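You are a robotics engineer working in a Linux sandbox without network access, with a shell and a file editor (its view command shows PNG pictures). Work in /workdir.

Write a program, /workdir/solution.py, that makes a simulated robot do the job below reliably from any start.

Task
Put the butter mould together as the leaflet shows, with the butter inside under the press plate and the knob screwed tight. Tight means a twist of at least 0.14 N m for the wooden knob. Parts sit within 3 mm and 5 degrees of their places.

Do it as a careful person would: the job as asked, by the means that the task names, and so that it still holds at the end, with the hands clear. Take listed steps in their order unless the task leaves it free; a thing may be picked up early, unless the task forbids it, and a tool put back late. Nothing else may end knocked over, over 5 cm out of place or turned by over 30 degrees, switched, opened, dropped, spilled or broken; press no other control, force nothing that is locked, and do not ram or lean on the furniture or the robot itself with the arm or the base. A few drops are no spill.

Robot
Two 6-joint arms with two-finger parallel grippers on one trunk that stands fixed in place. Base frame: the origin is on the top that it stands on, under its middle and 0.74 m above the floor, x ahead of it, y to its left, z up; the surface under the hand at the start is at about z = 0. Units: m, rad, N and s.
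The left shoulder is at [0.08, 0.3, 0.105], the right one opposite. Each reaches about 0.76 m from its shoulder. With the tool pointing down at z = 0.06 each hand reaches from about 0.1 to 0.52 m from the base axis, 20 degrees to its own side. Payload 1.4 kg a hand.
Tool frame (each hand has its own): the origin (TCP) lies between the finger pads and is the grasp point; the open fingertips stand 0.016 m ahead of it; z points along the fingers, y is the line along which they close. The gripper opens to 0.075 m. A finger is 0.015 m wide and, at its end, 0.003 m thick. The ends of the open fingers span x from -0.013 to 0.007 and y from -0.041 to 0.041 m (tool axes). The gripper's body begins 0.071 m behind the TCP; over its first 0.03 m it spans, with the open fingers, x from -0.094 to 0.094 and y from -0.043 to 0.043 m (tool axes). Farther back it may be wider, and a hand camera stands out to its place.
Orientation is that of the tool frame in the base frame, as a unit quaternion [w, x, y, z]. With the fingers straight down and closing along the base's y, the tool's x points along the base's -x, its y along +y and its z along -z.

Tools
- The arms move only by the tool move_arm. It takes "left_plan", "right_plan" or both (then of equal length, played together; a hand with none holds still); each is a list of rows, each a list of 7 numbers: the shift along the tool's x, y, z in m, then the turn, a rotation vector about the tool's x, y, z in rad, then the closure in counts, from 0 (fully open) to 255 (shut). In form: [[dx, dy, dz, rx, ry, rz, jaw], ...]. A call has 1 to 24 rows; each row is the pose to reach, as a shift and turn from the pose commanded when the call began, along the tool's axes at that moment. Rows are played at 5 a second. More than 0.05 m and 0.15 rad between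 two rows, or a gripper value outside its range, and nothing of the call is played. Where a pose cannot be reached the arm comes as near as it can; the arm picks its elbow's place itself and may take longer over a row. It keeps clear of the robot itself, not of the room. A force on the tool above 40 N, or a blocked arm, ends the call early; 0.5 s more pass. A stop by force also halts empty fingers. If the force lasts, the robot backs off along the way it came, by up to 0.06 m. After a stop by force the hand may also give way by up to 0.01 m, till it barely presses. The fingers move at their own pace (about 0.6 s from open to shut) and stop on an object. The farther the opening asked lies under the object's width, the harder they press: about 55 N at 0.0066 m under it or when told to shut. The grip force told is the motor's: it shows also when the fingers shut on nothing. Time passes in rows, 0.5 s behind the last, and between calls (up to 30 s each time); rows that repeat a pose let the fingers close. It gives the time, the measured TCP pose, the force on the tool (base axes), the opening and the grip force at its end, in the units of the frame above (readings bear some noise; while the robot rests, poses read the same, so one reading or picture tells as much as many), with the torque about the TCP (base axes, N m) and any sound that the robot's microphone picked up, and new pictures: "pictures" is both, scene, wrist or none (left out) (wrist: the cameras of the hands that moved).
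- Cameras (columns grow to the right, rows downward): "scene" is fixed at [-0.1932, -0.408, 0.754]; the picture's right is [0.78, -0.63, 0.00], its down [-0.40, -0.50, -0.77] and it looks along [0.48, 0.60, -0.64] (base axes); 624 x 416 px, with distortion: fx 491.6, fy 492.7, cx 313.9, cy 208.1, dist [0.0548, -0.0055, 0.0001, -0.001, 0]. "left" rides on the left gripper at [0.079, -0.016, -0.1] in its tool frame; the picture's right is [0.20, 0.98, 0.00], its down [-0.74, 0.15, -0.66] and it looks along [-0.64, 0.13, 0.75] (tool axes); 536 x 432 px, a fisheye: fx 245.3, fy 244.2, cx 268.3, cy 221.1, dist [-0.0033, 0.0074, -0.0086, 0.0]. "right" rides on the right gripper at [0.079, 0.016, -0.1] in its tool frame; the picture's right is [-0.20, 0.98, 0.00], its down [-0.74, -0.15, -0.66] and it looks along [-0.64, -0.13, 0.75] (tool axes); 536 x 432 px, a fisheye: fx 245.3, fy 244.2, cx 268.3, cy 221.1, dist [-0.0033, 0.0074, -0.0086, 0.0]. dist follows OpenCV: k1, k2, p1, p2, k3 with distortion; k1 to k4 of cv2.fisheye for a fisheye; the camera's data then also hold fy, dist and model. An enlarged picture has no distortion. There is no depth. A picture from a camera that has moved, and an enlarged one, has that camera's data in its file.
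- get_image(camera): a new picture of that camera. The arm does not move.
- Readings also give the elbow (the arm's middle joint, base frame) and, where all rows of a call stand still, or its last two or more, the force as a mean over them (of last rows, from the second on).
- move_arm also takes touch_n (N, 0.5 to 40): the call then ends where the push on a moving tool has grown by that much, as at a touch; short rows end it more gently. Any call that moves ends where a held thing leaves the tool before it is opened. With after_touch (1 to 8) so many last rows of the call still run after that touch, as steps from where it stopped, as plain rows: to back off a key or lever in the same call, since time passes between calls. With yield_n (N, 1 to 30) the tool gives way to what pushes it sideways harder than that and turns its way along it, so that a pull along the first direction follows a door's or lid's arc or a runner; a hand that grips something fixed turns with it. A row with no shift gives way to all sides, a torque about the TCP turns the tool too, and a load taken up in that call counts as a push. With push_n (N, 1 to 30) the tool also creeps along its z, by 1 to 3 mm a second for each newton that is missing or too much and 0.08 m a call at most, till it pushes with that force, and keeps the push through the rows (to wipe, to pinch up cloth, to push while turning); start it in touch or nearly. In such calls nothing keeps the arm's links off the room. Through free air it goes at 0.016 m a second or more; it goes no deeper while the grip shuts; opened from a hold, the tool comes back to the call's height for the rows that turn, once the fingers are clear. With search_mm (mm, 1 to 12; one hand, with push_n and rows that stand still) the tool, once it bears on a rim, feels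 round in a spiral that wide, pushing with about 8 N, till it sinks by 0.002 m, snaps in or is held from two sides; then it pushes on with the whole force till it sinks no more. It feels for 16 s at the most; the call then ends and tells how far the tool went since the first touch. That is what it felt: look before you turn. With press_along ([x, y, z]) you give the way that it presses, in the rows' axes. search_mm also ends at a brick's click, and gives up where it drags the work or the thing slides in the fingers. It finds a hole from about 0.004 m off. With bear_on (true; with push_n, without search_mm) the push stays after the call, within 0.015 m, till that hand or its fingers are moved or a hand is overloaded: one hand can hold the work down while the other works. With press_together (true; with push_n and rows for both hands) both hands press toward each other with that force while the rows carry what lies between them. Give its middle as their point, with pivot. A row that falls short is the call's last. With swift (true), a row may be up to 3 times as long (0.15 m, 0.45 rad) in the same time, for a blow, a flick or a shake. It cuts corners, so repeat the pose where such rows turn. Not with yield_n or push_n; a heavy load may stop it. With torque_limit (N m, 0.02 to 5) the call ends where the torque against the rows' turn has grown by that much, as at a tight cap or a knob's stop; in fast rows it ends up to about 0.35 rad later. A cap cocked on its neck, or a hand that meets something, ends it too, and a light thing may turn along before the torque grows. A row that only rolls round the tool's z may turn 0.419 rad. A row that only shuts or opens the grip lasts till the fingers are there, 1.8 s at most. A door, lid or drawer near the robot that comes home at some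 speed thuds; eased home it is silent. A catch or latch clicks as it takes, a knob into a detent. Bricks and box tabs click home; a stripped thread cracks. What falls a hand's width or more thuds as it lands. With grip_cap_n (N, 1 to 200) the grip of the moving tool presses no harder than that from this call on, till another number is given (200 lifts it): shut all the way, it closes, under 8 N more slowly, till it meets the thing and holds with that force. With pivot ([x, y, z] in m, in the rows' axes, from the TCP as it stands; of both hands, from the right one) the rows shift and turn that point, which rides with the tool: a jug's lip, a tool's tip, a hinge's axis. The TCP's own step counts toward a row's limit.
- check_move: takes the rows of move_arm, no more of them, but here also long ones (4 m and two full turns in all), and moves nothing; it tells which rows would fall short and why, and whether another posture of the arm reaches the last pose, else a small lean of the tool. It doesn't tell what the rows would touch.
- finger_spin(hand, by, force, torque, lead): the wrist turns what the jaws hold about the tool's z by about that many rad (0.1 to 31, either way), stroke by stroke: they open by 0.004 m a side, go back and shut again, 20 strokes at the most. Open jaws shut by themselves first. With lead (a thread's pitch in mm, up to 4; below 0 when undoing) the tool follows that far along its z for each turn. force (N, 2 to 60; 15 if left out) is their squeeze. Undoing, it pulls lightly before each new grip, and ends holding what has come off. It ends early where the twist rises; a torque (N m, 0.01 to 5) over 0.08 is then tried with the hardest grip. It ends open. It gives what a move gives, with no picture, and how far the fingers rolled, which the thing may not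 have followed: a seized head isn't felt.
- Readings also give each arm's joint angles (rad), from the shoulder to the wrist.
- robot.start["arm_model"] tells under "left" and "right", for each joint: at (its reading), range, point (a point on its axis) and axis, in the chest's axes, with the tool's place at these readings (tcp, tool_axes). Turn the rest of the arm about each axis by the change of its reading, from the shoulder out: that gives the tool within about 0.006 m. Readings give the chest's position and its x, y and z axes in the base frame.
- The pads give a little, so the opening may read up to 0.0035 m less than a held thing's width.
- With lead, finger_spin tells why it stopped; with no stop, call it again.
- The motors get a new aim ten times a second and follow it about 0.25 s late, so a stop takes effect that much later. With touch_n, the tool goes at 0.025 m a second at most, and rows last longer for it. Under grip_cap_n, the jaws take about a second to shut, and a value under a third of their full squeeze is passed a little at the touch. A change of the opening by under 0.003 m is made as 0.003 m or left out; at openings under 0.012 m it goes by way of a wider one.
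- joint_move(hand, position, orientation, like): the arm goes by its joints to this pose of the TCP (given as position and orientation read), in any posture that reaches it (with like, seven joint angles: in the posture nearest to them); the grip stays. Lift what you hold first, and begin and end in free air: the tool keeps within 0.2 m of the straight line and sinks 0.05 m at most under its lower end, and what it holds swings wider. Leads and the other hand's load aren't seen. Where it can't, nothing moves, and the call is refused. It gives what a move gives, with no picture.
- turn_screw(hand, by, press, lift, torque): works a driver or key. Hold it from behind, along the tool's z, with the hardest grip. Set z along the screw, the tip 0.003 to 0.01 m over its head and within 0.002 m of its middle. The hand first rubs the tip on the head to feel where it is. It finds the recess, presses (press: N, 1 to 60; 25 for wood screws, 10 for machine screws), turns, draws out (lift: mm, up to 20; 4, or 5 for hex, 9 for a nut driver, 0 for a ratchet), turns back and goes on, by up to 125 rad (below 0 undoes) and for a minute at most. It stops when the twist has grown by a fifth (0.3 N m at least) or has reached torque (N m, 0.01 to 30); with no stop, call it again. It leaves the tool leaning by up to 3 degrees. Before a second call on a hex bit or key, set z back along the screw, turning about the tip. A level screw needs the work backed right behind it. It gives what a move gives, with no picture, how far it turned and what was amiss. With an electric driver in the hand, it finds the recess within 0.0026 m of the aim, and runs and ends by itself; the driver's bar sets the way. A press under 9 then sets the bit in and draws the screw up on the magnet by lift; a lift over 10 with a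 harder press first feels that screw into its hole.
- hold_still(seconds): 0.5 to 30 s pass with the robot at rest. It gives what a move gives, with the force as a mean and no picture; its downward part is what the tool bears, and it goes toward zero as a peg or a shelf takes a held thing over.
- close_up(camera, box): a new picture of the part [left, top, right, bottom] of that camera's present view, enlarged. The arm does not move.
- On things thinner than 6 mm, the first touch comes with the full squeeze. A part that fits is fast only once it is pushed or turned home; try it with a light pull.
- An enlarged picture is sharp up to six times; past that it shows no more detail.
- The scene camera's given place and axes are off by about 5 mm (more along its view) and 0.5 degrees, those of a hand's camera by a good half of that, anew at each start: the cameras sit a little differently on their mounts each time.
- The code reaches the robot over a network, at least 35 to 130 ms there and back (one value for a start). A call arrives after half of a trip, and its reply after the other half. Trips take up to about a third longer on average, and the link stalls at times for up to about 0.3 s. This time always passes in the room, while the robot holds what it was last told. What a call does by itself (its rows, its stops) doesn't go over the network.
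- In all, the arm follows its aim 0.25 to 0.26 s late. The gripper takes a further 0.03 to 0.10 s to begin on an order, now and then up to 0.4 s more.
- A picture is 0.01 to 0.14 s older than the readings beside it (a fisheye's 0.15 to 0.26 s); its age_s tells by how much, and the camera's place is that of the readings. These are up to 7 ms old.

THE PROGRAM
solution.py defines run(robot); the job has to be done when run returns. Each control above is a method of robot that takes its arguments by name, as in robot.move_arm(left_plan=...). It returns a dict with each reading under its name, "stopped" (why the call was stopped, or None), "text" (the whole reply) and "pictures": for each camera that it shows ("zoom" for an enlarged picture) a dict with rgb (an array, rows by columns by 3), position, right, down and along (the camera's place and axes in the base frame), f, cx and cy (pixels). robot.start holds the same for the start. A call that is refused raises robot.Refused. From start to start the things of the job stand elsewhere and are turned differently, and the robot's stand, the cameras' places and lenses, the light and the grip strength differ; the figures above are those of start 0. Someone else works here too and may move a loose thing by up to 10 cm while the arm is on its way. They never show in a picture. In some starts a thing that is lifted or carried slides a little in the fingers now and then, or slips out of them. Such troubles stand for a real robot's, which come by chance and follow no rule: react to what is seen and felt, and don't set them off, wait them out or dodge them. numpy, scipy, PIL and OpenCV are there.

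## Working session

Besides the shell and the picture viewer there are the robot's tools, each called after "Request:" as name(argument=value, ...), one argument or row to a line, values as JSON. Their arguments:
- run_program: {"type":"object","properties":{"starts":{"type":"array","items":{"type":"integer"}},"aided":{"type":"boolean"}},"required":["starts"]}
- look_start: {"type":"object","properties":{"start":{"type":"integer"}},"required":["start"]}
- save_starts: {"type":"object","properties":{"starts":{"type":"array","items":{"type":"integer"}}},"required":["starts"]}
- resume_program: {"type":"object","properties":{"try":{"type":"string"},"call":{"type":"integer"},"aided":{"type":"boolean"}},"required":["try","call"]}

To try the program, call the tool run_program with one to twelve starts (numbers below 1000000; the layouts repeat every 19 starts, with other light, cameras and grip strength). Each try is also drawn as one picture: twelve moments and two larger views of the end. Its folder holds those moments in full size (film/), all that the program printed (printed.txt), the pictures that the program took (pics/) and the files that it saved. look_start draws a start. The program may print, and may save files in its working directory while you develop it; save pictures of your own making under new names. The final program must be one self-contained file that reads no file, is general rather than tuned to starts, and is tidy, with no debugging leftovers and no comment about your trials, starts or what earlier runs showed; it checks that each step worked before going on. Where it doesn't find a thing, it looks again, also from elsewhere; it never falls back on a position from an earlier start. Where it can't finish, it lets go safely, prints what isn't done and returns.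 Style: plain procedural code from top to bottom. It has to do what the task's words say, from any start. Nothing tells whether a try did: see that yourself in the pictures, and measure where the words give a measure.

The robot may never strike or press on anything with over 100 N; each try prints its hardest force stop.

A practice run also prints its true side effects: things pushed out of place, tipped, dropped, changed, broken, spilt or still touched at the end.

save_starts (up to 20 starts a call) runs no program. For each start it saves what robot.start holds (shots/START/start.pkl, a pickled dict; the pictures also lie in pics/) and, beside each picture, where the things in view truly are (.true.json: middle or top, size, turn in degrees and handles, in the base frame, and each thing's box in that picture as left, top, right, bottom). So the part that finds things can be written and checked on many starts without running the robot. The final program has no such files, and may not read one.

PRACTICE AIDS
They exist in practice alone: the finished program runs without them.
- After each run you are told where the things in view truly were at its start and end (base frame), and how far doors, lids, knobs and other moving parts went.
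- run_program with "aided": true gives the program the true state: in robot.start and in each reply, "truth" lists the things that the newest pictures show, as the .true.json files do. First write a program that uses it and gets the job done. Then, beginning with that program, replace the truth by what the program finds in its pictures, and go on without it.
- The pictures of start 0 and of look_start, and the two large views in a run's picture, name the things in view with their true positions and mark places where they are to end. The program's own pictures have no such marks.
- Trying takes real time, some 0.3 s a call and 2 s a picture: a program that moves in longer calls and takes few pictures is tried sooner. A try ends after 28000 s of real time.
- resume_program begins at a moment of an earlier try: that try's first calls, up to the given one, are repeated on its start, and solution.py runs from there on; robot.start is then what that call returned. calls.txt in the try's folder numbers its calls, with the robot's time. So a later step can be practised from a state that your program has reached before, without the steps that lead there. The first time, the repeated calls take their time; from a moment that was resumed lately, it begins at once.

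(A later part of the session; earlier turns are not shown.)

```bash
cd /workdir; cat src/d_plan.py src/e_move.py
```

```text
# ---------------------------------------------------------------- the parts and their places

# Where the parts belong, in the base's frame and in the leaflet's order.
PLACES = {
    'side': [flat(0, -0.035, 0.012, 0), flat(0, 0.035, 0.012, np.pi)],
    'end': [flat(x, 0, 0.022, np.pi / 2) for x in (-0.066, 0.066)],
    'clamp': [flat(x, 0, 0.052, np.pi / 2) for x in (-0.0854, 0.0854)],
    'butter': [shift(z=0.022)],
    'plate': [shift(z=0.072)],
    'knob': [shift(z=0.092)],
}

# How a part is held to be put in (mm): the width between the fingers, the height of their
# tips over its foot, and how far they rise to be well clear of it.
GRIPS = {'side': (14, 42, 40), 'end': (12, 35, 37), 'clamp': (14, 27, 25), 'butter': (50, 31, 32),
         'plate': (54, 8, 37), 'knob': (32, 10, 40)}

# The blocks by which a part that has fallen over can be taken.
BLOCKS = {
    'side': [(-75, 75, -7, 7, 0, 70)],
    'end': [(-32.5, 32.5, -6, 6, 0, 60)],
    'clamp': [(-42, 42, -7, 7, 25, 40), (-55, -43, -7, 7, 0, 40), (43, 55, -7, 7, 0, 40)],
    'butter': [(-57, 57, -25, 25, 0, 50)],
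    'plate': [(-59, 59, -27, 27, 0, 20)],
    'knob': [(-16, 16, -16, 16, 14, 38), (-13, 13, -13, 13, 0, 10)],
}

# A tight part goes in tilted, with the lower edge that the camera sees first.  It sways while it
# sinks, till that edge finds the gap, slides up to the gap's end and is then laid level.  Each line:
# the rows to get there, that edge's offset along the part and its height over its place (mm), the
# tilt (degrees), how far this edge and the far one sway across, and how far the part sways along (mm).
ENTRIES = {
    'side': ((0, -4, 15, 4, 0, 0, 0), (24, -4, 5, 4, 2.5, 2.5, 0), (6, -3, -1, 4, 2.5, 2.5, 0), (6, 5, -1, 4, 1, 1, 0),
             (18, 5, -3, 0, 1, 2.5, 0), (6, 2, -6, -1, 1, 2, 0), (3, 0, -5, 0, 0, 0, 0)),
    'end': ((0, -2, 65, 8, 0, 0, 0), (24, -2, 56, 8, 2, 2, 0), (6, 2.5, 55, 8, 1, 1, 0), (24, 2.5, 54, 0, 1, 2.5, 0),
            (6, 1.5, 47, 0, 1, 2.5, 0)),
    'clamp': ((0, 4, 36, 7, 0, 0, 0), (5, 4, 16, 7, 0, 0, 0), (5, -2, 16, 7, 0, 0, 0), (6, -2, 15, 0, 0, 0, 0),
              (3, 0, 9, 0, 0, 0, 0), (18, 0, 3, 0, 2, 2, 0), (12, 0, 1, 0, 3.5, 3.5, 0), (6, 0, -4, 0, 2, 3.5, 0),
              (3, 0, -4, 0, 0, 0, 0)),
    'butter': ((0, 0, 66, 0, 0, 0, 0), (12, 0, 52, 0, 1, 1, 0)),
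    'plate': ((0, -3, 15, 4, 0, 0, 0), (24, -3, 5, 4, 2.5, 2.5, 0), (6, 4, 4, 4, 1, 1, 0), (24, 3.5, 1, 0, 1, 3, 0),
              (3, 0, 0, 0, 0, 0, 0)),
    'knob': ((0, 0, 16, 0, 0, 0, 0), (12, 0, 9.5, 0, 1, 1, 1), (12, 0, 7, 0, 2.5, 2.5, 2.5), (3, 0, 4, 0, 0, 0, 0)),
}

# In mm over its place: a part meets its guides at the first height, and has found its way in once it lies lower
# than the second.  It is then lowered to the third and let go, and has to be seen lower than the fourth.
HEIGHTS = {'side': (10, 4, -5, 3.5), 'end': (60, 55.5, -5, 3.5), 'clamp': (27, 3.2, -4, 3.2), 'butter': (60, 58, 27, 10),
           'plate': (10, 6, 0, 4), 'knob': (12, 9.8, 4, 9.8)}


def turns_of(world, kind):
    """The poses, in the base's frame, in which a part fills one of the places that are left."""
    angles = np.arange(0, 2 * np.pi, {'side': 2, 'knob': 0.125}.get(kind, 1) * np.pi)
    return (np.array(world.places[kind])[:, None] @ turn(2, angles)).reshape(-1, 4, 4)


def righted(thing, T):
    """Of the poses in which a thing looks the same as at T, the most upright one."""
    if thing.kind == 'knob':
        return T @ turn(2, np.arctan2(T[2, 1], T[2, 0]))
    corners = thing.shape['corners']
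    same = [S for S in about(thing.shape['middle'], QUARTER_TURNS)
            if np.linalg.norm(moved(S, corners)[:, None] - corners, axis=-1).min(1).max() < MM]
    return max(T @ same, key=lambda T: T[2, 2])


def levelled(thing, T, floor):
    """The pose T set flat on a floor of this height."""
    tilt = np.cross(T[:3, :3] @ T[2, :3].round(), (0, 0, 1))
    T = about(moved(T, thing.shape['middle']), from_step(np.r_[0, 0, 0, tilt])) @ T
    return shift(z=floor - moved(T, thing.shape['corners'])[:, 2].min()) @ T


def look_alikes(thing, T):
    """The pose T, and others in which the thing has nearly the same outline."""
    turns = {'side': [turn(axis, np.pi) for axis in range(3)], 'end': [turn(1, np.pi / 2)]}.get(thing.kind, [])
    return [T] + [T @ about(thing.shape['middle'], S) for S in turns]


def entry(part, hand):
    """The part's poses, row by row, on its way into its place (which is the origin)."""
    keys = np.array(ENTRIES[part.kind], float)
    rows = np.arange(keys[:, 0].sum() + 1)
    along, height, tilt = (np.interp(rows, np.cumsum(keys[:, 0]), values) for values in keys.T[1:4])
    sways = np.repeat(keys[:, 4:], np.maximum(keys[:, 0], 1).astype(int), 0).T * MM
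    first, far, lengthwise = sways * np.sin((rows + [[0], [0], [1.5]]) * np.pi / 3)
    near = np.sign(hand[0, 0] + 1e-9)
    edge = near * part.shape['corners'][:, 0].max()
    return (flat(edge + near * along * MM + lengthwise, first, height * MM, (first - far) / (2 * edge))
            @ turn(1, near * tilt * DEG) @ shift(-edge))


def leaning(part, angles):
    """Turns of a part that tip it sideways in the mouth of its guides."""
    return about((0, 0, HEIGHTS[part.kind][0] * MM), turn(0, np.asarray(angles)))


def within_reach(world, arm, place, poses):
    """Poses of the held part against its place, each leaning by as little as the arm's reach allows."""
    angles = np.linspace(-0.2, 0.2, 81)
    leant = leaning(arm.holds, angles)[:, None] @ poses
    room = slack(arm, world.mould.pose @ place @ leant @ inv(arm.grip))
    return leant[np.argmin(abs(angles)[:, None] + 100 * np.maximum(0, 0.025 - room), 0), range(leant.shape[1])]


# ---------------------------------------------------------------- ways through free air

CARRY = 0.105  # hand and load travel this high, over everything on the table
FOOT = joined_boxes([(-45, 45, -45, 45, 0, 150)], 'black')
WRIST = [box_corners((-94, -8, -36, 36, -230, -71)), box_corners((-10, 96, -30, 30, -140, -88))]


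def skin(pieces, spacing):
    """Points all over the surfaces of some convex pieces."""
    shares = np.array([(a, b, 24 - a - b) for a in range(25) for b in range(25 - a)]) / 24
    points = np.vstack([(shares @ piece[ConvexHull(piece).simplices]).reshape(-1, 3) for piece in pieces])
    return np.vstack([points[np.unique((points / spacing).round(), axis=0, return_index=True)[1]], *pieces])


FINGER = skin(hand_shape(0)['pieces'][:1], 0.006)
PALM = skin(hand_shape(0)['pieces'][2:] + WRIST, 0.016)


def hand_points(opening):
    finger = FINGER + (0, opening / 2, 0)
    return np.vstack([finger, finger * (1, -1, 1), PALM])


def whole_hand(opening):
    return with_planes({'pieces': hand_shape(opening)['pieces'] + WRIST})


def standing(world, *but):
    """Shapes and poses of the things whose places are known."""
    return [(t.shape, t.pose) for t in world.things if not t.lost and not any(t is b for b in but)]


def obstacles(world, *but):
    """Shapes and poses of what stands on the table, the robot's own feet included."""
    return standing(world, *but) + [(FOOT, shift(x, y)) for x, y in [(0, 0), *(arm.points[0, :2] for arm in world.arms)]]


def clearance(poses, points, things, table=0.0):
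    """The least gap, up to 0.03, that points riding at these poses leave to the things and the table."""
    points = moved(np.array(poses), points).reshape(-1, 3)
    gap = points[:, 2].min() - table
    for shape, T in things:
        corners = moved(T, shape['corners'])
        near = points[((points > corners.min(0) - 0.03) & (points < corners.max(0) + 0.03)).all(1)]
        if len(near):
            gap = min(gap, gap_to(shape, moved(inv(T), near)).min())
    return min(gap, 0.03)


def straight(A, B, count):
    """Poses from A on to B's position."""
    return flat(*(np.linspace(0, 1, count) * (B - A)[:3, 3:]), 0) @ A


def lifted(arm, T, rise, points=None):
    """The pose T raised, or raised till the points are that high; the tool leans and draws back where it must."""
    out = T[:3, 3] - arm.points[0]
    heading = turn(2, np.arctan2(out[1], out[0]))
    lean, back = (a.ravel() for a in np.meshgrid(np.arange(-0.6, 0.8, 0.04), np.arange(0, 0.16, 0.01)))
    poses = about(T[:3, 3], heading @ turn(1, -lean) @ heading.T) @ T
    if points is not None:
        rise = np.maximum(0, rise - (poses[:, 2, :3] @ points.T + poses[:, 2, 3:]).min(1))
        back = back - max(0, 0.2 - np.hypot(*out[:2]))
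    poses[:, :3, 3] -= back[:, None] * heading[:3, 0]
    poses[:, 2, 3] += rise
    room = slack(arm, poses)
    return poses[np.argmin(abs(lean) + 6 * back + 100 * np.maximum(0, 0.04 - room))]


def between(arm, A, B, step):
    """Poses after A up to B, with the joints turning evenly by at most step."""
    a, b = backward(arm, A), backward(arm, B)
    if np.isnan(b - a).any():
        raise Trouble('the way is out of reach')
    return forward(arm, np.linspace(a, b, int(np.abs(b - a).max() / step) + 2)[1:])


def route(arm, A, B, points):
    """Poses from A to B by way of the carrying height."""
    first, last = (lifted(arm, T, CARRY, points) for T in (A, B))
    stops = [A, first, *(lifted(arm, T, CARRY, points) for T in between(arm, first, last, 0.5)[:-1]), last, B]
    return np.vstack([between(arm, a, b, 0.07) for a, b in zip(stops, stops[1:])])


def station(arm, bearing, radius, height, roll=0.0, lean=0.0):
    """A hand pose round the arm's foot; a positive bearing is toward the arm's own side."""
    return (flat(*arm.points[0, :2], 0, arm.side * bearing) @ shift(radius, 0, height)
            @ turn(1, -lean) @ turn(2, arm.side * roll) @ DOWN)


REST = (0.9, 0.2, 0.155)


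# ---------------------------------------------------------------- choosing arm and grasp
# A grasp holds the hand's pose in the part's frame, its pose before it goes in, and the width that it closes on.

TIP = 0.016


def pitched(tips, width, clear, pitches):
    """Grasps with the fingertips at a pose whose z points away from the part."""
    poses = tips @ flat(0, 0, 0.007 * abs(np.sin(pitches)), 0) @ turn(1, pitches) @ DOWN @ shift(z=-TIP)
    return [SimpleNamespace(pose=T, hover=shift(*clear * tips[:3, 2]) @ T, width=width) for T in poses]


def usual_grasps(part):
    """The ways to hold a part for putting it in."""
    width, height, clear = np.array(GRIPS[part.kind]) * MM
    return [grasp for spin in np.arange(0, 2 * np.pi, np.pi / 8 if part.kind == 'knob' else np.pi)
            for grasp in pitched(flat(0, 0, height, spin), width, clear, np.arange(-0.7, 0.71, 0.1))]


def all_grasps(part):
    """The ways to hold a part from any of its sides."""
    grasps = []
    for block, R in itertools.product(BLOCKS[part.kind], QUARTER_TURNS):
        spans = np.reshape(block, (3, 2)) * MM
        length, width, height = abs(np.ptp(spans, axis=1) @ R[:3, :3])
        depth = min(0.022, height - 0.0025)
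        for along in {0, min(0, 0.015 - length / 2) * 0.8, max(0, length / 2 - 0.015) * 0.8} if width < OPEN else ():
            tips = shift(*spans.mean(1)) @ R @ shift(along, 0, height / 2 - depth)
            grasps += pitched(tips, width, depth + 0.02, np.arange(-0.9, 0.91, 0.15))
    return [grasp for grasp in grasps if gap_to(part.shape, moved(grasp.pose, hand_points(grasp.width))).min() > -MM]


def effort(world, parts, grasps, most_lean=1.0):
    """How awkward it is for each arm, with each grasp, at each of a part's poses; infinite where it can't."""
    parts = np.reshape(parts, (-1, 4, 4))
    poses, hovers = (np.array(each)[:, None] for each in zip(*((g.pose, g.hover) for g in grasps)))
    lean = np.arccos(np.clip(-poses[:, 0, :3, 2] @ parts[:, 2, :3].T, -1, 1))
    costs = np.full((2, *lean.shape), np.inf)
    g, k = np.nonzero(lean < most_lean)
    for arm, cost in zip(world.arms, costs):
        room = np.minimum(slack(arm, parts[k] @ poses[g, 0]), slack(arm, parts[k] @ hovers[g, 0]))
        cost[g, k] = np.where(room > 0.03, lean[g, k] + 0.03 / np.maximum(room, 0.03), np.inf)
    return costs


def cheapest(costs, fine):
    """The index of the least finite cost that passes a test, or None."""
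    for index in zip(*np.unravel_index(np.argsort(costs, axis=None)[:400], costs.shape)):
        if np.isfinite(costs[index]) and fine(*index):
            return index
    return None


def sweep(T, grasp):
    """The hand's poses on its way to a part at T."""
    return T @ straight(grasp.hover, grasp.pose, 5)


def picks(world, part, grasps):
    """Those grasps that can take the part where it lies, each with its opening, and their costs for each arm."""
    costs = effort(world, part.pose, grasps)[..., 0]
    things = obstacles(world, part)
    for g in np.nonzero(np.isfinite(costs).any(0))[0]:
        grasp = grasps[g]
        for room in (0.02, 0.008):
            grasp.opening = min(OPEN, grasp.width + room)
            gap = clearance(sweep(part.pose, grasp), hand_points(grasp.opening), things + [(part.shape, part.pose)], -0.003)
            if gap > 0.001:
                break
        costs[:, g] += 0.001 / gap + 0.008 / room + RANDOM.uniform(0, 0.3 * world.troubles) if gap > 0.001 else np.inf
    usable = np.isfinite(costs).any(0)
    return list(itertools.compress(grasps, usable)), costs[:, usable]


def puts(world, part, grasps):
    """What it costs each arm to put the part in with each grasp at each of its places; it leans only if it must."""
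    places = world.mould.pose @ turns_of(world, part.kind)
    ways = [entry(part, grasp.pose)[[-1, 0]] @ grasp.pose for grasp in grasps + usual_grasps(part)[:30]]
    for lean in (0, 0.07, 0.14):
        costs = np.minimum(*(effort(world, places, [SimpleNamespace(pose=low @ last, hover=high @ shift(z=0.005) @ first)
                                                    for last, first in ways])
                             for low, high in leaning(part, np.outer((lean, -lean), (0.6, 1)))))
        if np.isfinite(costs).any():
            return 2 * costs[:, :len(grasps)]
    raise Trouble(f'neither hand reaches the place of the {part.kind}')


def free_spots(world, part, lying=np.eye(4)):
    """Poses on the bare table for a part that lies in a certain way, and what it costs to go on from each."""
    hull = ConvexHull(world.extent).equations
    x, y, yaw = RANDOM.uniform((0.14, -0.45, 0), (0.48, 0.55, 2 * np.pi), (4000, 3)).T
    spots = flat(x, y, 0, yaw)[(np.c_[x, y] @ hull[:, :2].T + hull[:, 2]).max(1) < 0] @ lying
    taken = np.ones((400, 800), np.uint8)
    for shape, T in obstacles(world, part):
        cv2.fillConvexPoly(taken, cv2.convexHull((moved(T, shape['corners'])[:, 1::-1] * 500 + (400, 0)).astype(np.int32)), 0)
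    gaps = cv2.distanceTransform(taken, cv2.DIST_L2, 3) / 500
    cells = (moved(spots, part.shape['point'][::8])[..., :2] * 500 + (0, 400)).astype(int)
    gap = gaps[cells[..., 0], cells[..., 1]].min(1)
    roomy = np.nonzero(gap > 0.012)[0][:500]
    spots, grasps = spots[roomy], usual_grasps(part)[:45]
    onward = (effort(world, spots, grasps) + puts(world, part, grasps).min(2, keepdims=True)).min((0, 1))
    return spots, np.minimum(onward, 10 + 10 * abs(spots[:, 1, 3])) + 0.02 / gap[roomy]


def has_room(world, part, T, grasp, opening):
    """Whether the hand can leave a part at T."""
    return clearance(sweep(T, grasp), hand_points(min(OPEN, opening)), obstacles(world, part), -0.002) > 0


def plan_meeting(world, part, grasps, to_pick):
    """The arm and grasp to take a fallen part with, the other hand's grasp, and the pose in the air where they meet."""
    seconds = [grasp for grasp in all_grasps(part) if grasp.pose[2, 2] < -0.72 and (grasp.hover - grasp.pose)[2, 3] > 0.01]
    meetings = np.tile(np.eye(4), (1500, 1, 1))
    meetings[:, :3, :3] = Rotation.random(1500, RANDOM).as_matrix()
    meetings[:, :3, 3] = RANDOM.uniform((0.24, -0.04, 0.18), (0.38, 0.04, 0.25), (1500, 3))
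    meetings = meetings @ shift(*-part.shape['middle'])
    giving, taking = (effort(world, meetings, each, 1.35) ** 2 for each in (grasps, seconds))
    where, costs = np.zeros((2, len(grasps), len(seconds)), int), np.zeros((2, len(grasps), len(seconds)))
    for a, g in np.ndindex(2, len(grasps)):
        both = giving[a, g] + taking[1 - a]
        where[a, g], costs[a, g] = both.argmin(1), both.min(1) + 2 * to_pick[a, g]

    def apart(a, g, s):
        T = meetings[where[a, g, s]]
        seconds[s].opening = min(OPEN, seconds[s].width + 0.02)
        pairs = [(world.arms[a], grasps[g], seconds[s]), (world.arms[1 - a], seconds[s], grasps[g])]
        if any(clearance(sweep(T, own), hand_points(own.opening), [(whole_hand(other.opening), T @ other.pose)]) < 0.008
               for _, own, other in pairs):
            return False
        return all(clearance(route(arm, T @ own.hover, station(arm, *REST), PALM), hand_points(own.opening),
                             [(whole_hand(other.opening), T @ other.pose), (part.shape, T)]) > 0.008
                   for arm, own, other in pairs)

    index = cheapest(costs, apart)
    if index is None:
        raise Trouble(f'neither hand can stand the {part.kind} up')
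    a, g, s = index
    return SimpleNamespace(arm=world.arms[a], grasp=grasps[g], place=None, second=seconds[s], meeting=meetings[where[index]])


def plan_move(world, part):
    """How to bring a part straight to one of its places, or else upright to a spot from where that can be done."""
    places = turns_of(world, part.kind)
    grasps, to_pick = picks(world, part, usual_grasps(part))
    if grasps:
        goals = world.mould.pose @ shift(z=max(HEIGHTS[part.kind][2], 0) * MM + 0.004) @ places
        index = cheapest(to_pick[..., None] + puts(world, part, grasps),
                         lambda a, g, k: has_room(world, part, goals[k], grasps[g], grasps[g].width + 0.004))
        if index:
            return SimpleNamespace(arm=world.arms[index[0]], grasp=grasps[index[1]], place=places[index[2]], second=None)
    if not grasps or part.pose[2, 2] < 0.9:
        grasps, to_pick = picks(world, part, all_grasps(part))
    if not grasps:
        raise Trouble(f'neither hand can get at the {part.kind}')
    spots, onward = free_spots(world, part)
    costs = to_pick[..., None] + effort(world, spots, grasps) + onward
    costs[:, [clearance([grasp.pose], hand_points(grasp.opening), []) < 0.002 for grasp in grasps]] = np.inf
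    index = cheapest(costs, lambda a, g, k: has_room(world, part, spots[k], grasps[g], grasps[g].opening))
    if index:
        return SimpleNamespace(arm=world.arms[index[0]], grasp=grasps[index[1]], place=None, second=None)
    return plan_meeting(world, part, grasps, to_pick)


# ---------------------------------------------------------------- moving and looking

FRICTION = 0.22 * DEG  # by about this much a moving joint trails its command


def note(world, reply):
    """Takes over the readings of a reply, and notices a part that has slipped out."""
    for arm in world.arms:
        arm.joints = backward(arm, read_pose(reply, arm.hand))
        arm.width = reply[arm.hand + '_width']
    for arm in world.arms:
        part = arm.holds
        if part:
            part.pose = hand_pose(arm) @ arm.grip
        if part and arm.width < arm.grasp.width - 0.008:
            arm.holds, arm.opening, part.lost = None, OPEN, True
            raise Trouble(f'the {part.kind} slipped out of the fingers')


def play(world, arm, aims, **options):
    """Plays rows of tool poses, as the readings have them; arm.aim keeps the one that was last commanded."""
    jaw = round(255 * (1 - arm.opening / OPEN))
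    for first in range(0, len(aims), 24):
        chunk = aims[first:first + 24]
        rows = [[*map(float, to_step(T)), jaw] for T in inv(arm.aim) @ chunk]
        reply = world.robot.move_arm(**{arm.hand + '_plan': rows}, **options)
        arm.aim = read_pose(reply, arm.hand) if reply['stopped'] else chunk[-1]
        note(world, reply)
        if reply['stopped'] and 'torque_limit' in options:
            break
        if reply['stopped']:
            raise Trouble('a move was stopped: ' + reply['stopped'])
    return reply


def readings_at(arm, poses):
    """The joint readings at hand poses."""
    joints = joints_at(arm, np.reshape(poses, (-1, 4, 4)))
    if np.isnan(joints).any() or (abs(joints - arm.limits.mean(1)) > np.ptp(arm.limits, axis=1) / 2 + 0.02).any():
        raise Trouble('the way is out of reach')
    return joints


def paced(arm, joints, stride):
    """Rows that follow a path of joint readings, at most stride and 0.14 rad apart."""
    rows, aims = [arm.aim], forward(arm, joints)
    while len(aims):
        ahead = np.array([to_step(T) for T in inv(rows[-1]) @ aims])
        sizes = np.maximum(np.linalg.norm(ahead[:, :3], axis=1) / stride, np.linalg.norm(ahead[:, 3:], axis=1) / 0.14)
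        within = np.argmax(np.r_[sizes, 2] > 1)
        rows.append(aims[within - 1] if within else rows[-1] @ from_step(ahead[0] / np.ceil(sizes[0])))
        aims = aims[within:]
    return np.array(rows[1:] + rows[-1:])


def follow(world, arm, poses, stride=0.035):
    """Moves the hand to a pose in free air, or along a path."""
    play(world, arm, paced(arm, readings_at(arm, poses), stride))


def settle(world, arm, poses, stride=0.035):
    """As follow, but a fading shake frees the joints of their friction, so that the sag that is left can be taken out."""
    joints = readings_at(arm, poses)
    shake = np.outer(np.linspace(0.8, 0, 11) * (-1) ** np.arange(11) * DEG, (1, 1, -1, 1, 1, 1))
    reply = play(world, arm, np.vstack([paced(arm, joints, stride), forward(arm, joints[-1] + shake)]))
    arm.aim = read_pose(reply, arm.hand)


def feel(world, arm, poses):
    """Plays hand poses that lie close together, one a row, with each joint's command ahead by its friction."""
    joints = readings_at(arm, poses)
    lead = FRICTION * np.tanh(np.diff(joints, axis=0, prepend=[arm.joints]) / (0.1 * DEG))
    play(world, arm, np.vstack([paced(arm, joints[:1] + lead[:1], 0.01)[:-1], forward(arm, joints + lead)]))


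def set_fingers(world, arm, opening, **options):
    arm.opening = opening
    return play(world, arm, np.array([arm.aim] * 2), **options)


def way_to(arm, T):
    """Poses that bring the hand, with its load, to T by way of the carrying height."""
    points = hand_points(max(arm.width, arm.opening))
    if arm.holds:
        points = np.vstack([points, moved(arm.grip, arm.holds.shape['corners'])])
    return route(arm, hand_pose(arm), T, points)


def rest(world, arm):
    """Takes an arm out of the way."""
    T = station(arm, *REST)
    if np.linalg.norm((hand_pose(arm) - T)[:3, 3]) > 0.03:
        follow(world, arm, way_to(arm, T))


def partner(world, arm):
    return next(other for other in world.arms if other is not arm)


def look(world, arm):
    """A view from the hand's camera."""
    picture = world.robot.get_image(camera=arm.hand)['pictures'][arm.hand]
    arm.joints = backward(arm, camera_pose(picture) @ inv(arm.given_mount))
    other = partner(world, arm)
    return posed({'pictures': [picture], 'arm': arm, 'joints': arm.joints,
                  'screens': [(hand_shape(arm.width), None), (whole_hand(other.width), hand_pose(other))]})


def posed(view):
    """Sets a view's camera and hand where the arm's present calibration puts them."""
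    hand = hand_at(view['arm'], view['joints'])
    view['camera'] = hand @ view['arm'].mount
    view['screens'][0] = view['screens'][0][0], hand
    return view


def enlarge(world, view, points, least=130):
    """Adds to the view an enlarged picture of what lies round some points."""
    whole = view['pictures'][0]
    pixels = project(whole, moved(inv(view['camera']), np.reshape(points, (-1, 3))))
    pixels = pixels[in_picture(whole, pixels)]
    if len(pixels):
        middle = (pixels.min(0) + pixels.max(0)) / 2
        half = np.clip(np.ptp(pixels, axis=0).max() + 12, least, 300) / 2
        corner = np.clip(middle - half, 0, np.array(whole['rgb'].shape[1::-1]) - 2 * half)
        box = [int(v) for v in (*corner, *(corner + 2 * half))]
        view['pictures'].append(world.robot.close_up(camera=view['arm'].hand, box=box)['pictures']['zoom'])


def close_view(world, arm, thing):
    view = look(world, arm)
    enlarge(world, view, moved(thing.pose, thing.shape['point']))
    return view
```

```bash
cd /workdir; cat src/f_survey.py
```

```text
# ---------------------------------------------------------------- the first look round

AREA = (0.07, 0.66, -0.62, 0.72)
HOME = (0.0, 0.34, 0.11)
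ERROR_SPREAD = np.r_[np.array([0.8, 0.5, 0.5, 3, 2.5, 2.5]) * DEG, [3 * MM] * 6, [0.35 * DEG] * 3]

# Where each hand stands to look round: bearing, radius, height, roll and lean.
STATIONS = ((0.1, 0.38, 0.16, 0.0, 0.2), (0.3, 0.35, 0.155, 1.2, 0.08), (0.8, 0.38, 0.165, 0.0, 0.2),
            (0.9, 0.21, 0.15, 0.0, 0.0), (0.0, 0.2, 0.15, 0.0, 0.0), (-0.9, 0.22, 0.15, 0.0, 0.0),
            (-0.75, 0.34, 0.15, 0.9, 0.05), (-0.1, 0.35, 0.15, -1.4, 0.06))


def make_thing(kind, T=None, on=None):
    """A thing on the table; floor is the height of what it lies flat on, None where that isn't known."""
    return SimpleNamespace(kind=kind, shape=SHAPES[kind], pose=shift(0.3) if T is None else T, lost=T is None, on=on,
                           floor=0.01 if on else 0.004 * (kind == 'butter'), checked=False)


def upright_rests(thing):
    """The poses, but for its place, in which a thing may stand at first."""
    return flat(0, 0, thing.floor, np.arange(0, 0.1 if thing.kind == 'knob' else np.pi, 7.5 * DEG))


def look_round(world, stations):
    """Views from some stations, given as (arm, hand pose)."""
    views = []
    for arm, T in stations:
        if views:
            rest(world, partner(world, arm))
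        follow(world, arm, way_to(arm, T))
        views.append(look(world, arm))
    return views


def finger_tips(width):
    return np.array([(0.0059, side * (width / 2 + 0.0015), 0.0144) for side in (-1, 1)])


def find_finger_tips(arm, views):
    """Pixels of the open fingers' tips, dark against the brightest that the views show behind them."""
    bright = np.max([view['pictures'][0]['rgb'].max(2) for view in views], 0).astype(np.float32)
    tips = []
    for u, v in project(views[0]['pictures'][0], moved(inv(arm.mount), finger_tips(OPEN))).round().astype(int):
        patch = cv2.resize(bright[v - 22:v + 26, u - 24:u + 24], None, fx=4, fy=4, interpolation=cv2.INTER_CUBIC)
        dark = patch < (np.percentile(patch, 3) + np.median(patch[:100])) / 2
        labels = cv2.connectedComponents(dark.astype(np.uint8))[1]
        rows, columns = np.nonzero(labels == np.bincount(labels[-1][labels[-1] > 0], minlength=2).argmax())
        tips.append((np.array([columns[rows < rows.min() + 8].mean(), rows.min()]) + 0.5) / 4 + (u - 24.5, v - 22.5))
    return np.array(tips)


def sighting(view, thing, found):
    """What a fit tells of the camera's pose against a thing, and how much that weighs."""
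    seen = inv(view['camera']) @ found['pose']
    R, lever = seen[:3, :3].T, inv(seen)[:3, 3]
    carry = np.block([[R, np.cross(lever, R.T).T], [np.zeros((3, 3)), R]])
    doubt = 4 * inv(found['information'] + np.diag(spread(100, 100) ** -2)) + carry * spread(0.5, 0.15) ** 2 @ carry.T
    return SimpleNamespace(arm=view['arm'], joints=view['joints'], thing=thing, back=inv(seen),
                           weight=inv(np.linalg.cholesky(doubt)))


def adjust(arm, errors):
    """Gives an arm its errors: joint offsets, the hand's shift at the home pose, the camera's step off its mount."""
    home = backward(arm, station(arm, *HOME))
    arm.offsets, arm.mount = errors[:6], arm.given_mount @ from_step(errors[9:])
    arm.shift = errors[6:9] + (forward(arm, home) - forward(arm, home + arm.offsets))[:3, 3]


def calibrate(world, views, sightings):
    """Settles the arms' errors and the sighted things' places together."""
    things = [t for t in world.things if any(s.thing is t for s in sightings)]
    places = np.array([t.pose for t in things]).reshape(-1, 4, 4)

    def misfits(x, tolerance):
        for thing, T in zip(things, places @ flat(x[30::3], x[31::3], 0, x[32::3])):
            thing.pose = T
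        parts = [x[30:] / 0.1]
        for arm, errors in zip(world.arms, x[:30].reshape(2, 15)):
            adjust(arm, errors)
            tips = project(arm.lens, moved(inv(arm.mount), finger_tips(OPEN)))
            parts += [errors / ERROR_SPREAD, np.arcsinh(2 * (tips - arm.tips)).ravel()]
            own = [s for s in sightings if s.arm is arm]
            if own:
                cameras = hand_at(arm, np.array([s.joints for s in own])) @ arm.mount
                off = [s.back for s in own] @ inv(cameras) @ [s.thing.pose for s in own]
                steps = np.c_[off[:, :3, 3], Rotation.from_matrix(off[:, :3, :3]).as_rotvec()]
                miss = np.einsum('nij,nj->ni', [s.weight for s in own], steps)
                size = (miss ** 2).sum(1, keepdims=True) / tolerance ** 2 + 1e-9
                parts.append((miss * np.sqrt(np.log1p(size) / size)).ravel())
        return np.concatenate(parts)

    x = np.zeros(30 + 3 * len(things))
    for tolerance in (30, 10, 3):
        x = least_squares(misfits, x, args=(tolerance,), x_scale=0.01, max_nfev=15).x
    misfits(x, tolerance)
    for view in views:
        posed(view)


def first_sightings(world, views, thing):
    """Finds a thing in each view on its own, as the arms are not calibrated yet, and keeps what agrees."""
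    hits = []
    for view in views:
        x, y = view['camera'][:2, 3]
        area = (AREA[0], 0.58, max(AREA[2], y - 0.36), min(AREA[3], y + 0.36))
        for score, T in find([view], thing.shape, upright_rests(thing), area, standing(world), 1, spread(4, 2.5)):
            if score > 0.3:
                found = fit(view, thing.shape, T, spread(10, 3.5))
                if found['match'] > 0.5:
                    hits.append((score * found['match'], view, found))
    if not hits:
        return []
    places = np.array([found['pose'][:2, 3] for _, _, found in hits])
    agree = np.linalg.norm(places[:, None] - places, axis=-1) < 0.05
    scores = np.array([hit[0] for hit in hits])
    best = (agree @ scores + scores).argmax()
    yaw = yaw_of(hits[best][2]['pose'])
    thing.pose, thing.lost = flat(*places[agree[best]].mean(0), thing.floor, yaw), False
    sightings = []
    for _, view, found in itertools.compress(hits, agree[best]):
        if np.cos(yaw_of(found['pose']) - yaw) < 0:
            found = fit(view, thing.shape, found['pose'] @ turn(2, np.pi), spread(10, 3.5), search=False)
        if found['match'] > 0.5:
            sightings.append(sighting(view, thing, found))
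    return sightings


def all_sightings(world, views, thing, T):
    """Fits a thing near T in every view that shows it well."""
    fits = [(view, fit(view, thing.shape, T, spread(4, 1.2), standing(world, thing))) for view in views]
    return [sighting(view, thing, found) for view, found in fits if found['match'] > 0.5 and found['count'] > 25]


def survey(world):
    """Looks round with both hands, calibrates the arms and finds the things."""
    views = []
    for arm in world.arms:
        own = look_round(world, [(arm, station(arm, *where)) for where in STATIONS])
        rest(world, arm)
        arm.lens, arm.table, arm.tips = own[0]['pictures'][0], table_tint(own), find_finger_tips(arm, own)
        views += own
    kinds = ['base', 'sides', 'ends', 'butter', 'knob', 'plate']
    world.things = [make_thing(kind) for kind in kinds]
    calibrate(world, views, [s for thing in world.things for s in first_sightings(world, views, thing)])
    world.things = [make_thing(kind) for kind in kinds + ['clamp', 'clamp']]
    sightings = []
    for thing in world.things:
        jitter = spread((4, 4, 0), (0, 0, 3))
        for score, T in find(views, thing.shape, upright_rests(thing), AREA, standing(world), 2, jitter):
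            own = all_sightings(world, views, thing, T) if score > 0.2 and thing.lost else []
            if own:
                thing.pose, thing.lost = T, False
                sightings += own
    calibrate(world, views, sightings)
    pickle.dump([bare(v) for v in views], open('survey.pkl', 'wb')) if KEEP[0] else 0  #dbg


def take_stock(world):
    """Notes the mould, the boards in their holders, the butter's dish, and how far the free table surely reaches."""
    world.mould = world.things[0]
    world.extent = [t.pose[:2, 3] for t in world.things] + [arm.points[0, :2] for arm in world.arms]
    for thing in list(world.things):
        if thing.kind in ('sides', 'ends'):
            board = thing.kind[:-1]
            thing.kind, thing.shape = board + ' holder', SHAPES[board + ' holder']
            world.things += [make_thing(board) if thing.lost else make_thing(board, thing.pose @ slot, thing)
                             for slot in IN_HOLDER]
        if thing.kind == 'butter' and not thing.lost:
            world.things.append(make_thing('dish', shift(z=-thing.floor) @ thing.pose))


# ---------------------------------------------------------------- keeping track of things

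def lose(thing):
    thing.lost = True
    return Trouble(f'the {thing.kind} is not where it was')


def relocate(world, thing, T):
    """Gives a thing a new pose; what stands on it goes along."""
    for other in world.things:
        if other.on is thing:
            relocate(world, other, T @ inv(thing.pose) @ other.pose)
    for arm in world.arms:
        if arm.holds is thing:
            arm.grip = inv(hand_pose(arm)) @ T
    thing.pose = T


SEEN = 0.2  # a thing that is there has at least this share of its edges borne out


def fit_resting(world, view, thing, T):
    """Fits a thing that lies about at T."""
    upward = abs(T[2, :3]) > 0.7
    if thing.floor is None:
        return fit(view, thing.shape, T, spread(np.where(upward, 0.3, 3), 2), standing(world, thing))
    doubt = spread(np.where(upward, 1.5, 3), np.where(upward, 1.3, 0.5))
    return fit(view, thing.shape, levelled(thing, T, thing.floor), doubt, standing(world, thing))


def refit(world, view, thing):
    """Corrects a thing's pose from a view; tells whether it is still there."""
    found = fit_resting(world, view, thing, thing.pose)
    if thing is not world.mould:  #dbg
        print('  refit', thing.kind, '%.2f %.2f' % (found['match'], weakest(found)), found['count'], mmdeg(inv(thing.pose) @ found['pose']))  #dbg
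        keep('refit', view, thing.kind, thing.pose, thing.floor, standing(world, thing), world.robot.truth)  #dbg
        snap(view, [(thing.shape, found['pose'])], 'refit_' + thing.kind[:5])  #dbg
    else:  #dbg
        print(' mould %.2f %.2f' % (found['match'], weakest(found)), end='')  #dbg
    if found['match'] > SEEN:
        relocate(world, thing, found['pose'])
    return found['match'] > SEEN


def check_ends(world, view, thing):
    """Corrects the pose of a thing that has been pushed along itself, so that most of its edges still fit."""
    whole = dict(view, pictures=view['pictures'][:1])
    along = thing.pose[:3, 0] * (1, 1, 0)
    fits = [fit_resting(world, whole, thing, shift(*step * along) @ thing.pose) for step in (0, -0.02, 0.02, -0.04, 0.04)]
    best = np.argmax([weakest(found) + 0.1 * (k == 0) for k, found in enumerate(fits)])
    if best:
        print('NUDGED', thing.kind, ['%.2f' % weakest(f) for f in fits])  #dbg
        relocate(world, thing, fits[best]['pose'])


def turned_otherwise(world, view, part):
    """Tells a part's pose from those that look nearly alike; true if it was mistaken."""
    poses = [T for T in look_alikes(part, part.pose) if not part.on or T[2, 2] > 0.9] or [part.pose]
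    fits = [fit_resting(world, view, part, T) for T in poses]
    best = np.argmax([evidence(found) + 4 * (k == 0) for k, found in enumerate(fits)])
    print('  alike', ['%.0f' % evidence(f) for f in fits])  #dbg
    if best:
        relocate(world, part, righted(part, fits[best]['pose']))
    part.checked = True
    return best > 0


def fit_in_all(world, views, thing, T):
    """Fits a thing near T to several views together; gives the pose and how well they bear it out."""
    others = standing(world, thing)
    for doubt in (spread(5, 4), spread(2.5, 1.5)):
        fits = [found for view in views if (found := fit(view, thing.shape, T, doubt, others))['count'] > 20]
        weights = [found['match'] ** 4 * inv(4 * inv(found['information'] + np.diag(doubt ** -2)) + np.diag(spread(1, 0.3) ** 2))
                   for found in fits]
        if not fits:
            return SimpleNamespace(pose=T, score=0.0, evidence=0.0, match=0, weakest=0, sunk=0)
        pull = sum(weight @ to_step(inv(T) @ found['pose']) for weight, found in zip(weights, fits))
        T = T @ from_step(np.linalg.solve(sum(weights) + 1e-3 * np.eye(6), pull))
    match = sum(found['match'] * found['count'] for found in fits) / (40 + sum(found['count'] for found in fits))
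    sunk = max(0, -0.003 - clearance([T], thing.shape['point'][::3], others))
    return SimpleNamespace(pose=T, score=(match + weakest(*fits)) / 2 - 20 * sunk, evidence=sum(map(evidence, fits)), match=match, weakest=weakest(*fits), sunk=sunk)


def any_rests(thing):
    """Poses, but for its place, in which a fallen thing may lie: flat on the table, or aslant on something."""
    count = 3000
    aslant = RANDOM.random(count) < 0.6
    poses = flat(0, 0, 0, RANDOM.uniform(0, 2 * np.pi, count)) @ turn(0, aslant * RANDOM.normal(0, 0.4, count))
    poses = poses @ turn(2, RANDOM.uniform(0, 2 * np.pi, count)) @ RANDOM.choice(QUARTER_TURNS, count)
    poses = poses @ shift(*-thing.shape['middle'])
    floors = aslant * RANDOM.choice([0, 0, 0, 0.012, 0.024, 0.04, 0.06, 0.08], count)
    poses[:, 2, 3] += floors - moved(poses, thing.shape['corners'])[..., 2].min(1)
    return poses


def search(world, views, thing, area):
    """The pose of a thing that the views bear out best."""
    if thing is world.mould:
        rests, jitter = turn(2, np.arange(0, 2 * np.pi, 7.5 * DEG)), spread((4, 4, 0), (0, 0, 3))
    else:
        rests, jitter = any_rests(thing), spread(5, 6)
    poses = [T for _, T in find(views, thing.shape, rests, area, standing(world, thing), 12, jitter)[:6]]
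    if thing.kind in PLACES and not world.mould.lost:
        poses += [world.mould.pose @ place for place in world.places[thing.kind]]
    fits = [fit_in_all(world, views, thing, T) for T in poses + [thing.pose]]
    print('  search', ['%.2f' % f.score for f in fits])  #dbg
    steps = [way * step for step in np.arange(0.02, 0.45 * np.ptp(thing.shape['corners'][:, 0]), 0.02) for way in (1, -1)]
    fits += [fit_in_all(world, views, thing, found.pose @ shift(step))
             for found in sorted(fits, key=lambda found: -found.match)[:3] for step in steps]
    best = max(fits, key=lambda found: found.score)
    alikes = [fit_in_all(world, views, thing, T) for T in look_alikes(thing, best.pose)]
    ALL[:] = fits + alikes  #dbg
    return max([found for found in alikes if found.score > best.score - 0.1] or [best], key=lambda found: found.evidence)


def seek(world, thing):
    """Finds a lost thing: first from the nearest stations, then from all, then from others."""
    x, y = thing.pose[:2, 3]
    stations = [(arm, station(arm, *where)) for arm in world.arms for where in STATIONS]
    nearest = np.argsort([np.hypot(*T[:2, 3] - (x, y)) for _, T in stations])
    others = [(arm, station(arm, *np.add(where, (0.25, -0.03, 0, -0.5 * np.sign(where[3] + 0.1), 0))))
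              for arm in world.arms for where in STATIONS]
    views = []
    for batch, area in (([stations[i] for i in sorted(nearest[:4])], (x - 0.2, x + 0.2, y - 0.2, y + 0.2)),
                        ([stations[i] for i in sorted(nearest[4:])], AREA), (others, AREA)):
        rest(world, partner(world, batch[0][0]))
        views = views[:4] + look_round(world, batch)
        found = search(world, views, thing, area)
        T = found.pose
        print('SEEK', thing.kind, '%.2f (%.2f %.2f)' % (found.score, found.match, found.weakest), T[:3, 3] * 1e3, T[2, :3], true_near(world, thing, T))  #dbg
        keep_seek(world, views, thing, area, T)  #dbg
        if found.score > (0.38 if len(views) > 4 else 0.45):
            lies_flat = abs(T[2, :3]).max() > 0.995 and moved(T, thing.shape['corners'])[:, 2].min() < 0.004
            thing.floor, thing.on, thing.lost = 0.0 if lies_flat else None, None, False
            thing.checked = False
            T = levelled(thing, T, 0) if lies_flat else T
            thing.pose = T if thing is world.mould else righted(thing, T)
            return
    raise Trouble(f'the {thing.kind} is nowhere to be seen')
```

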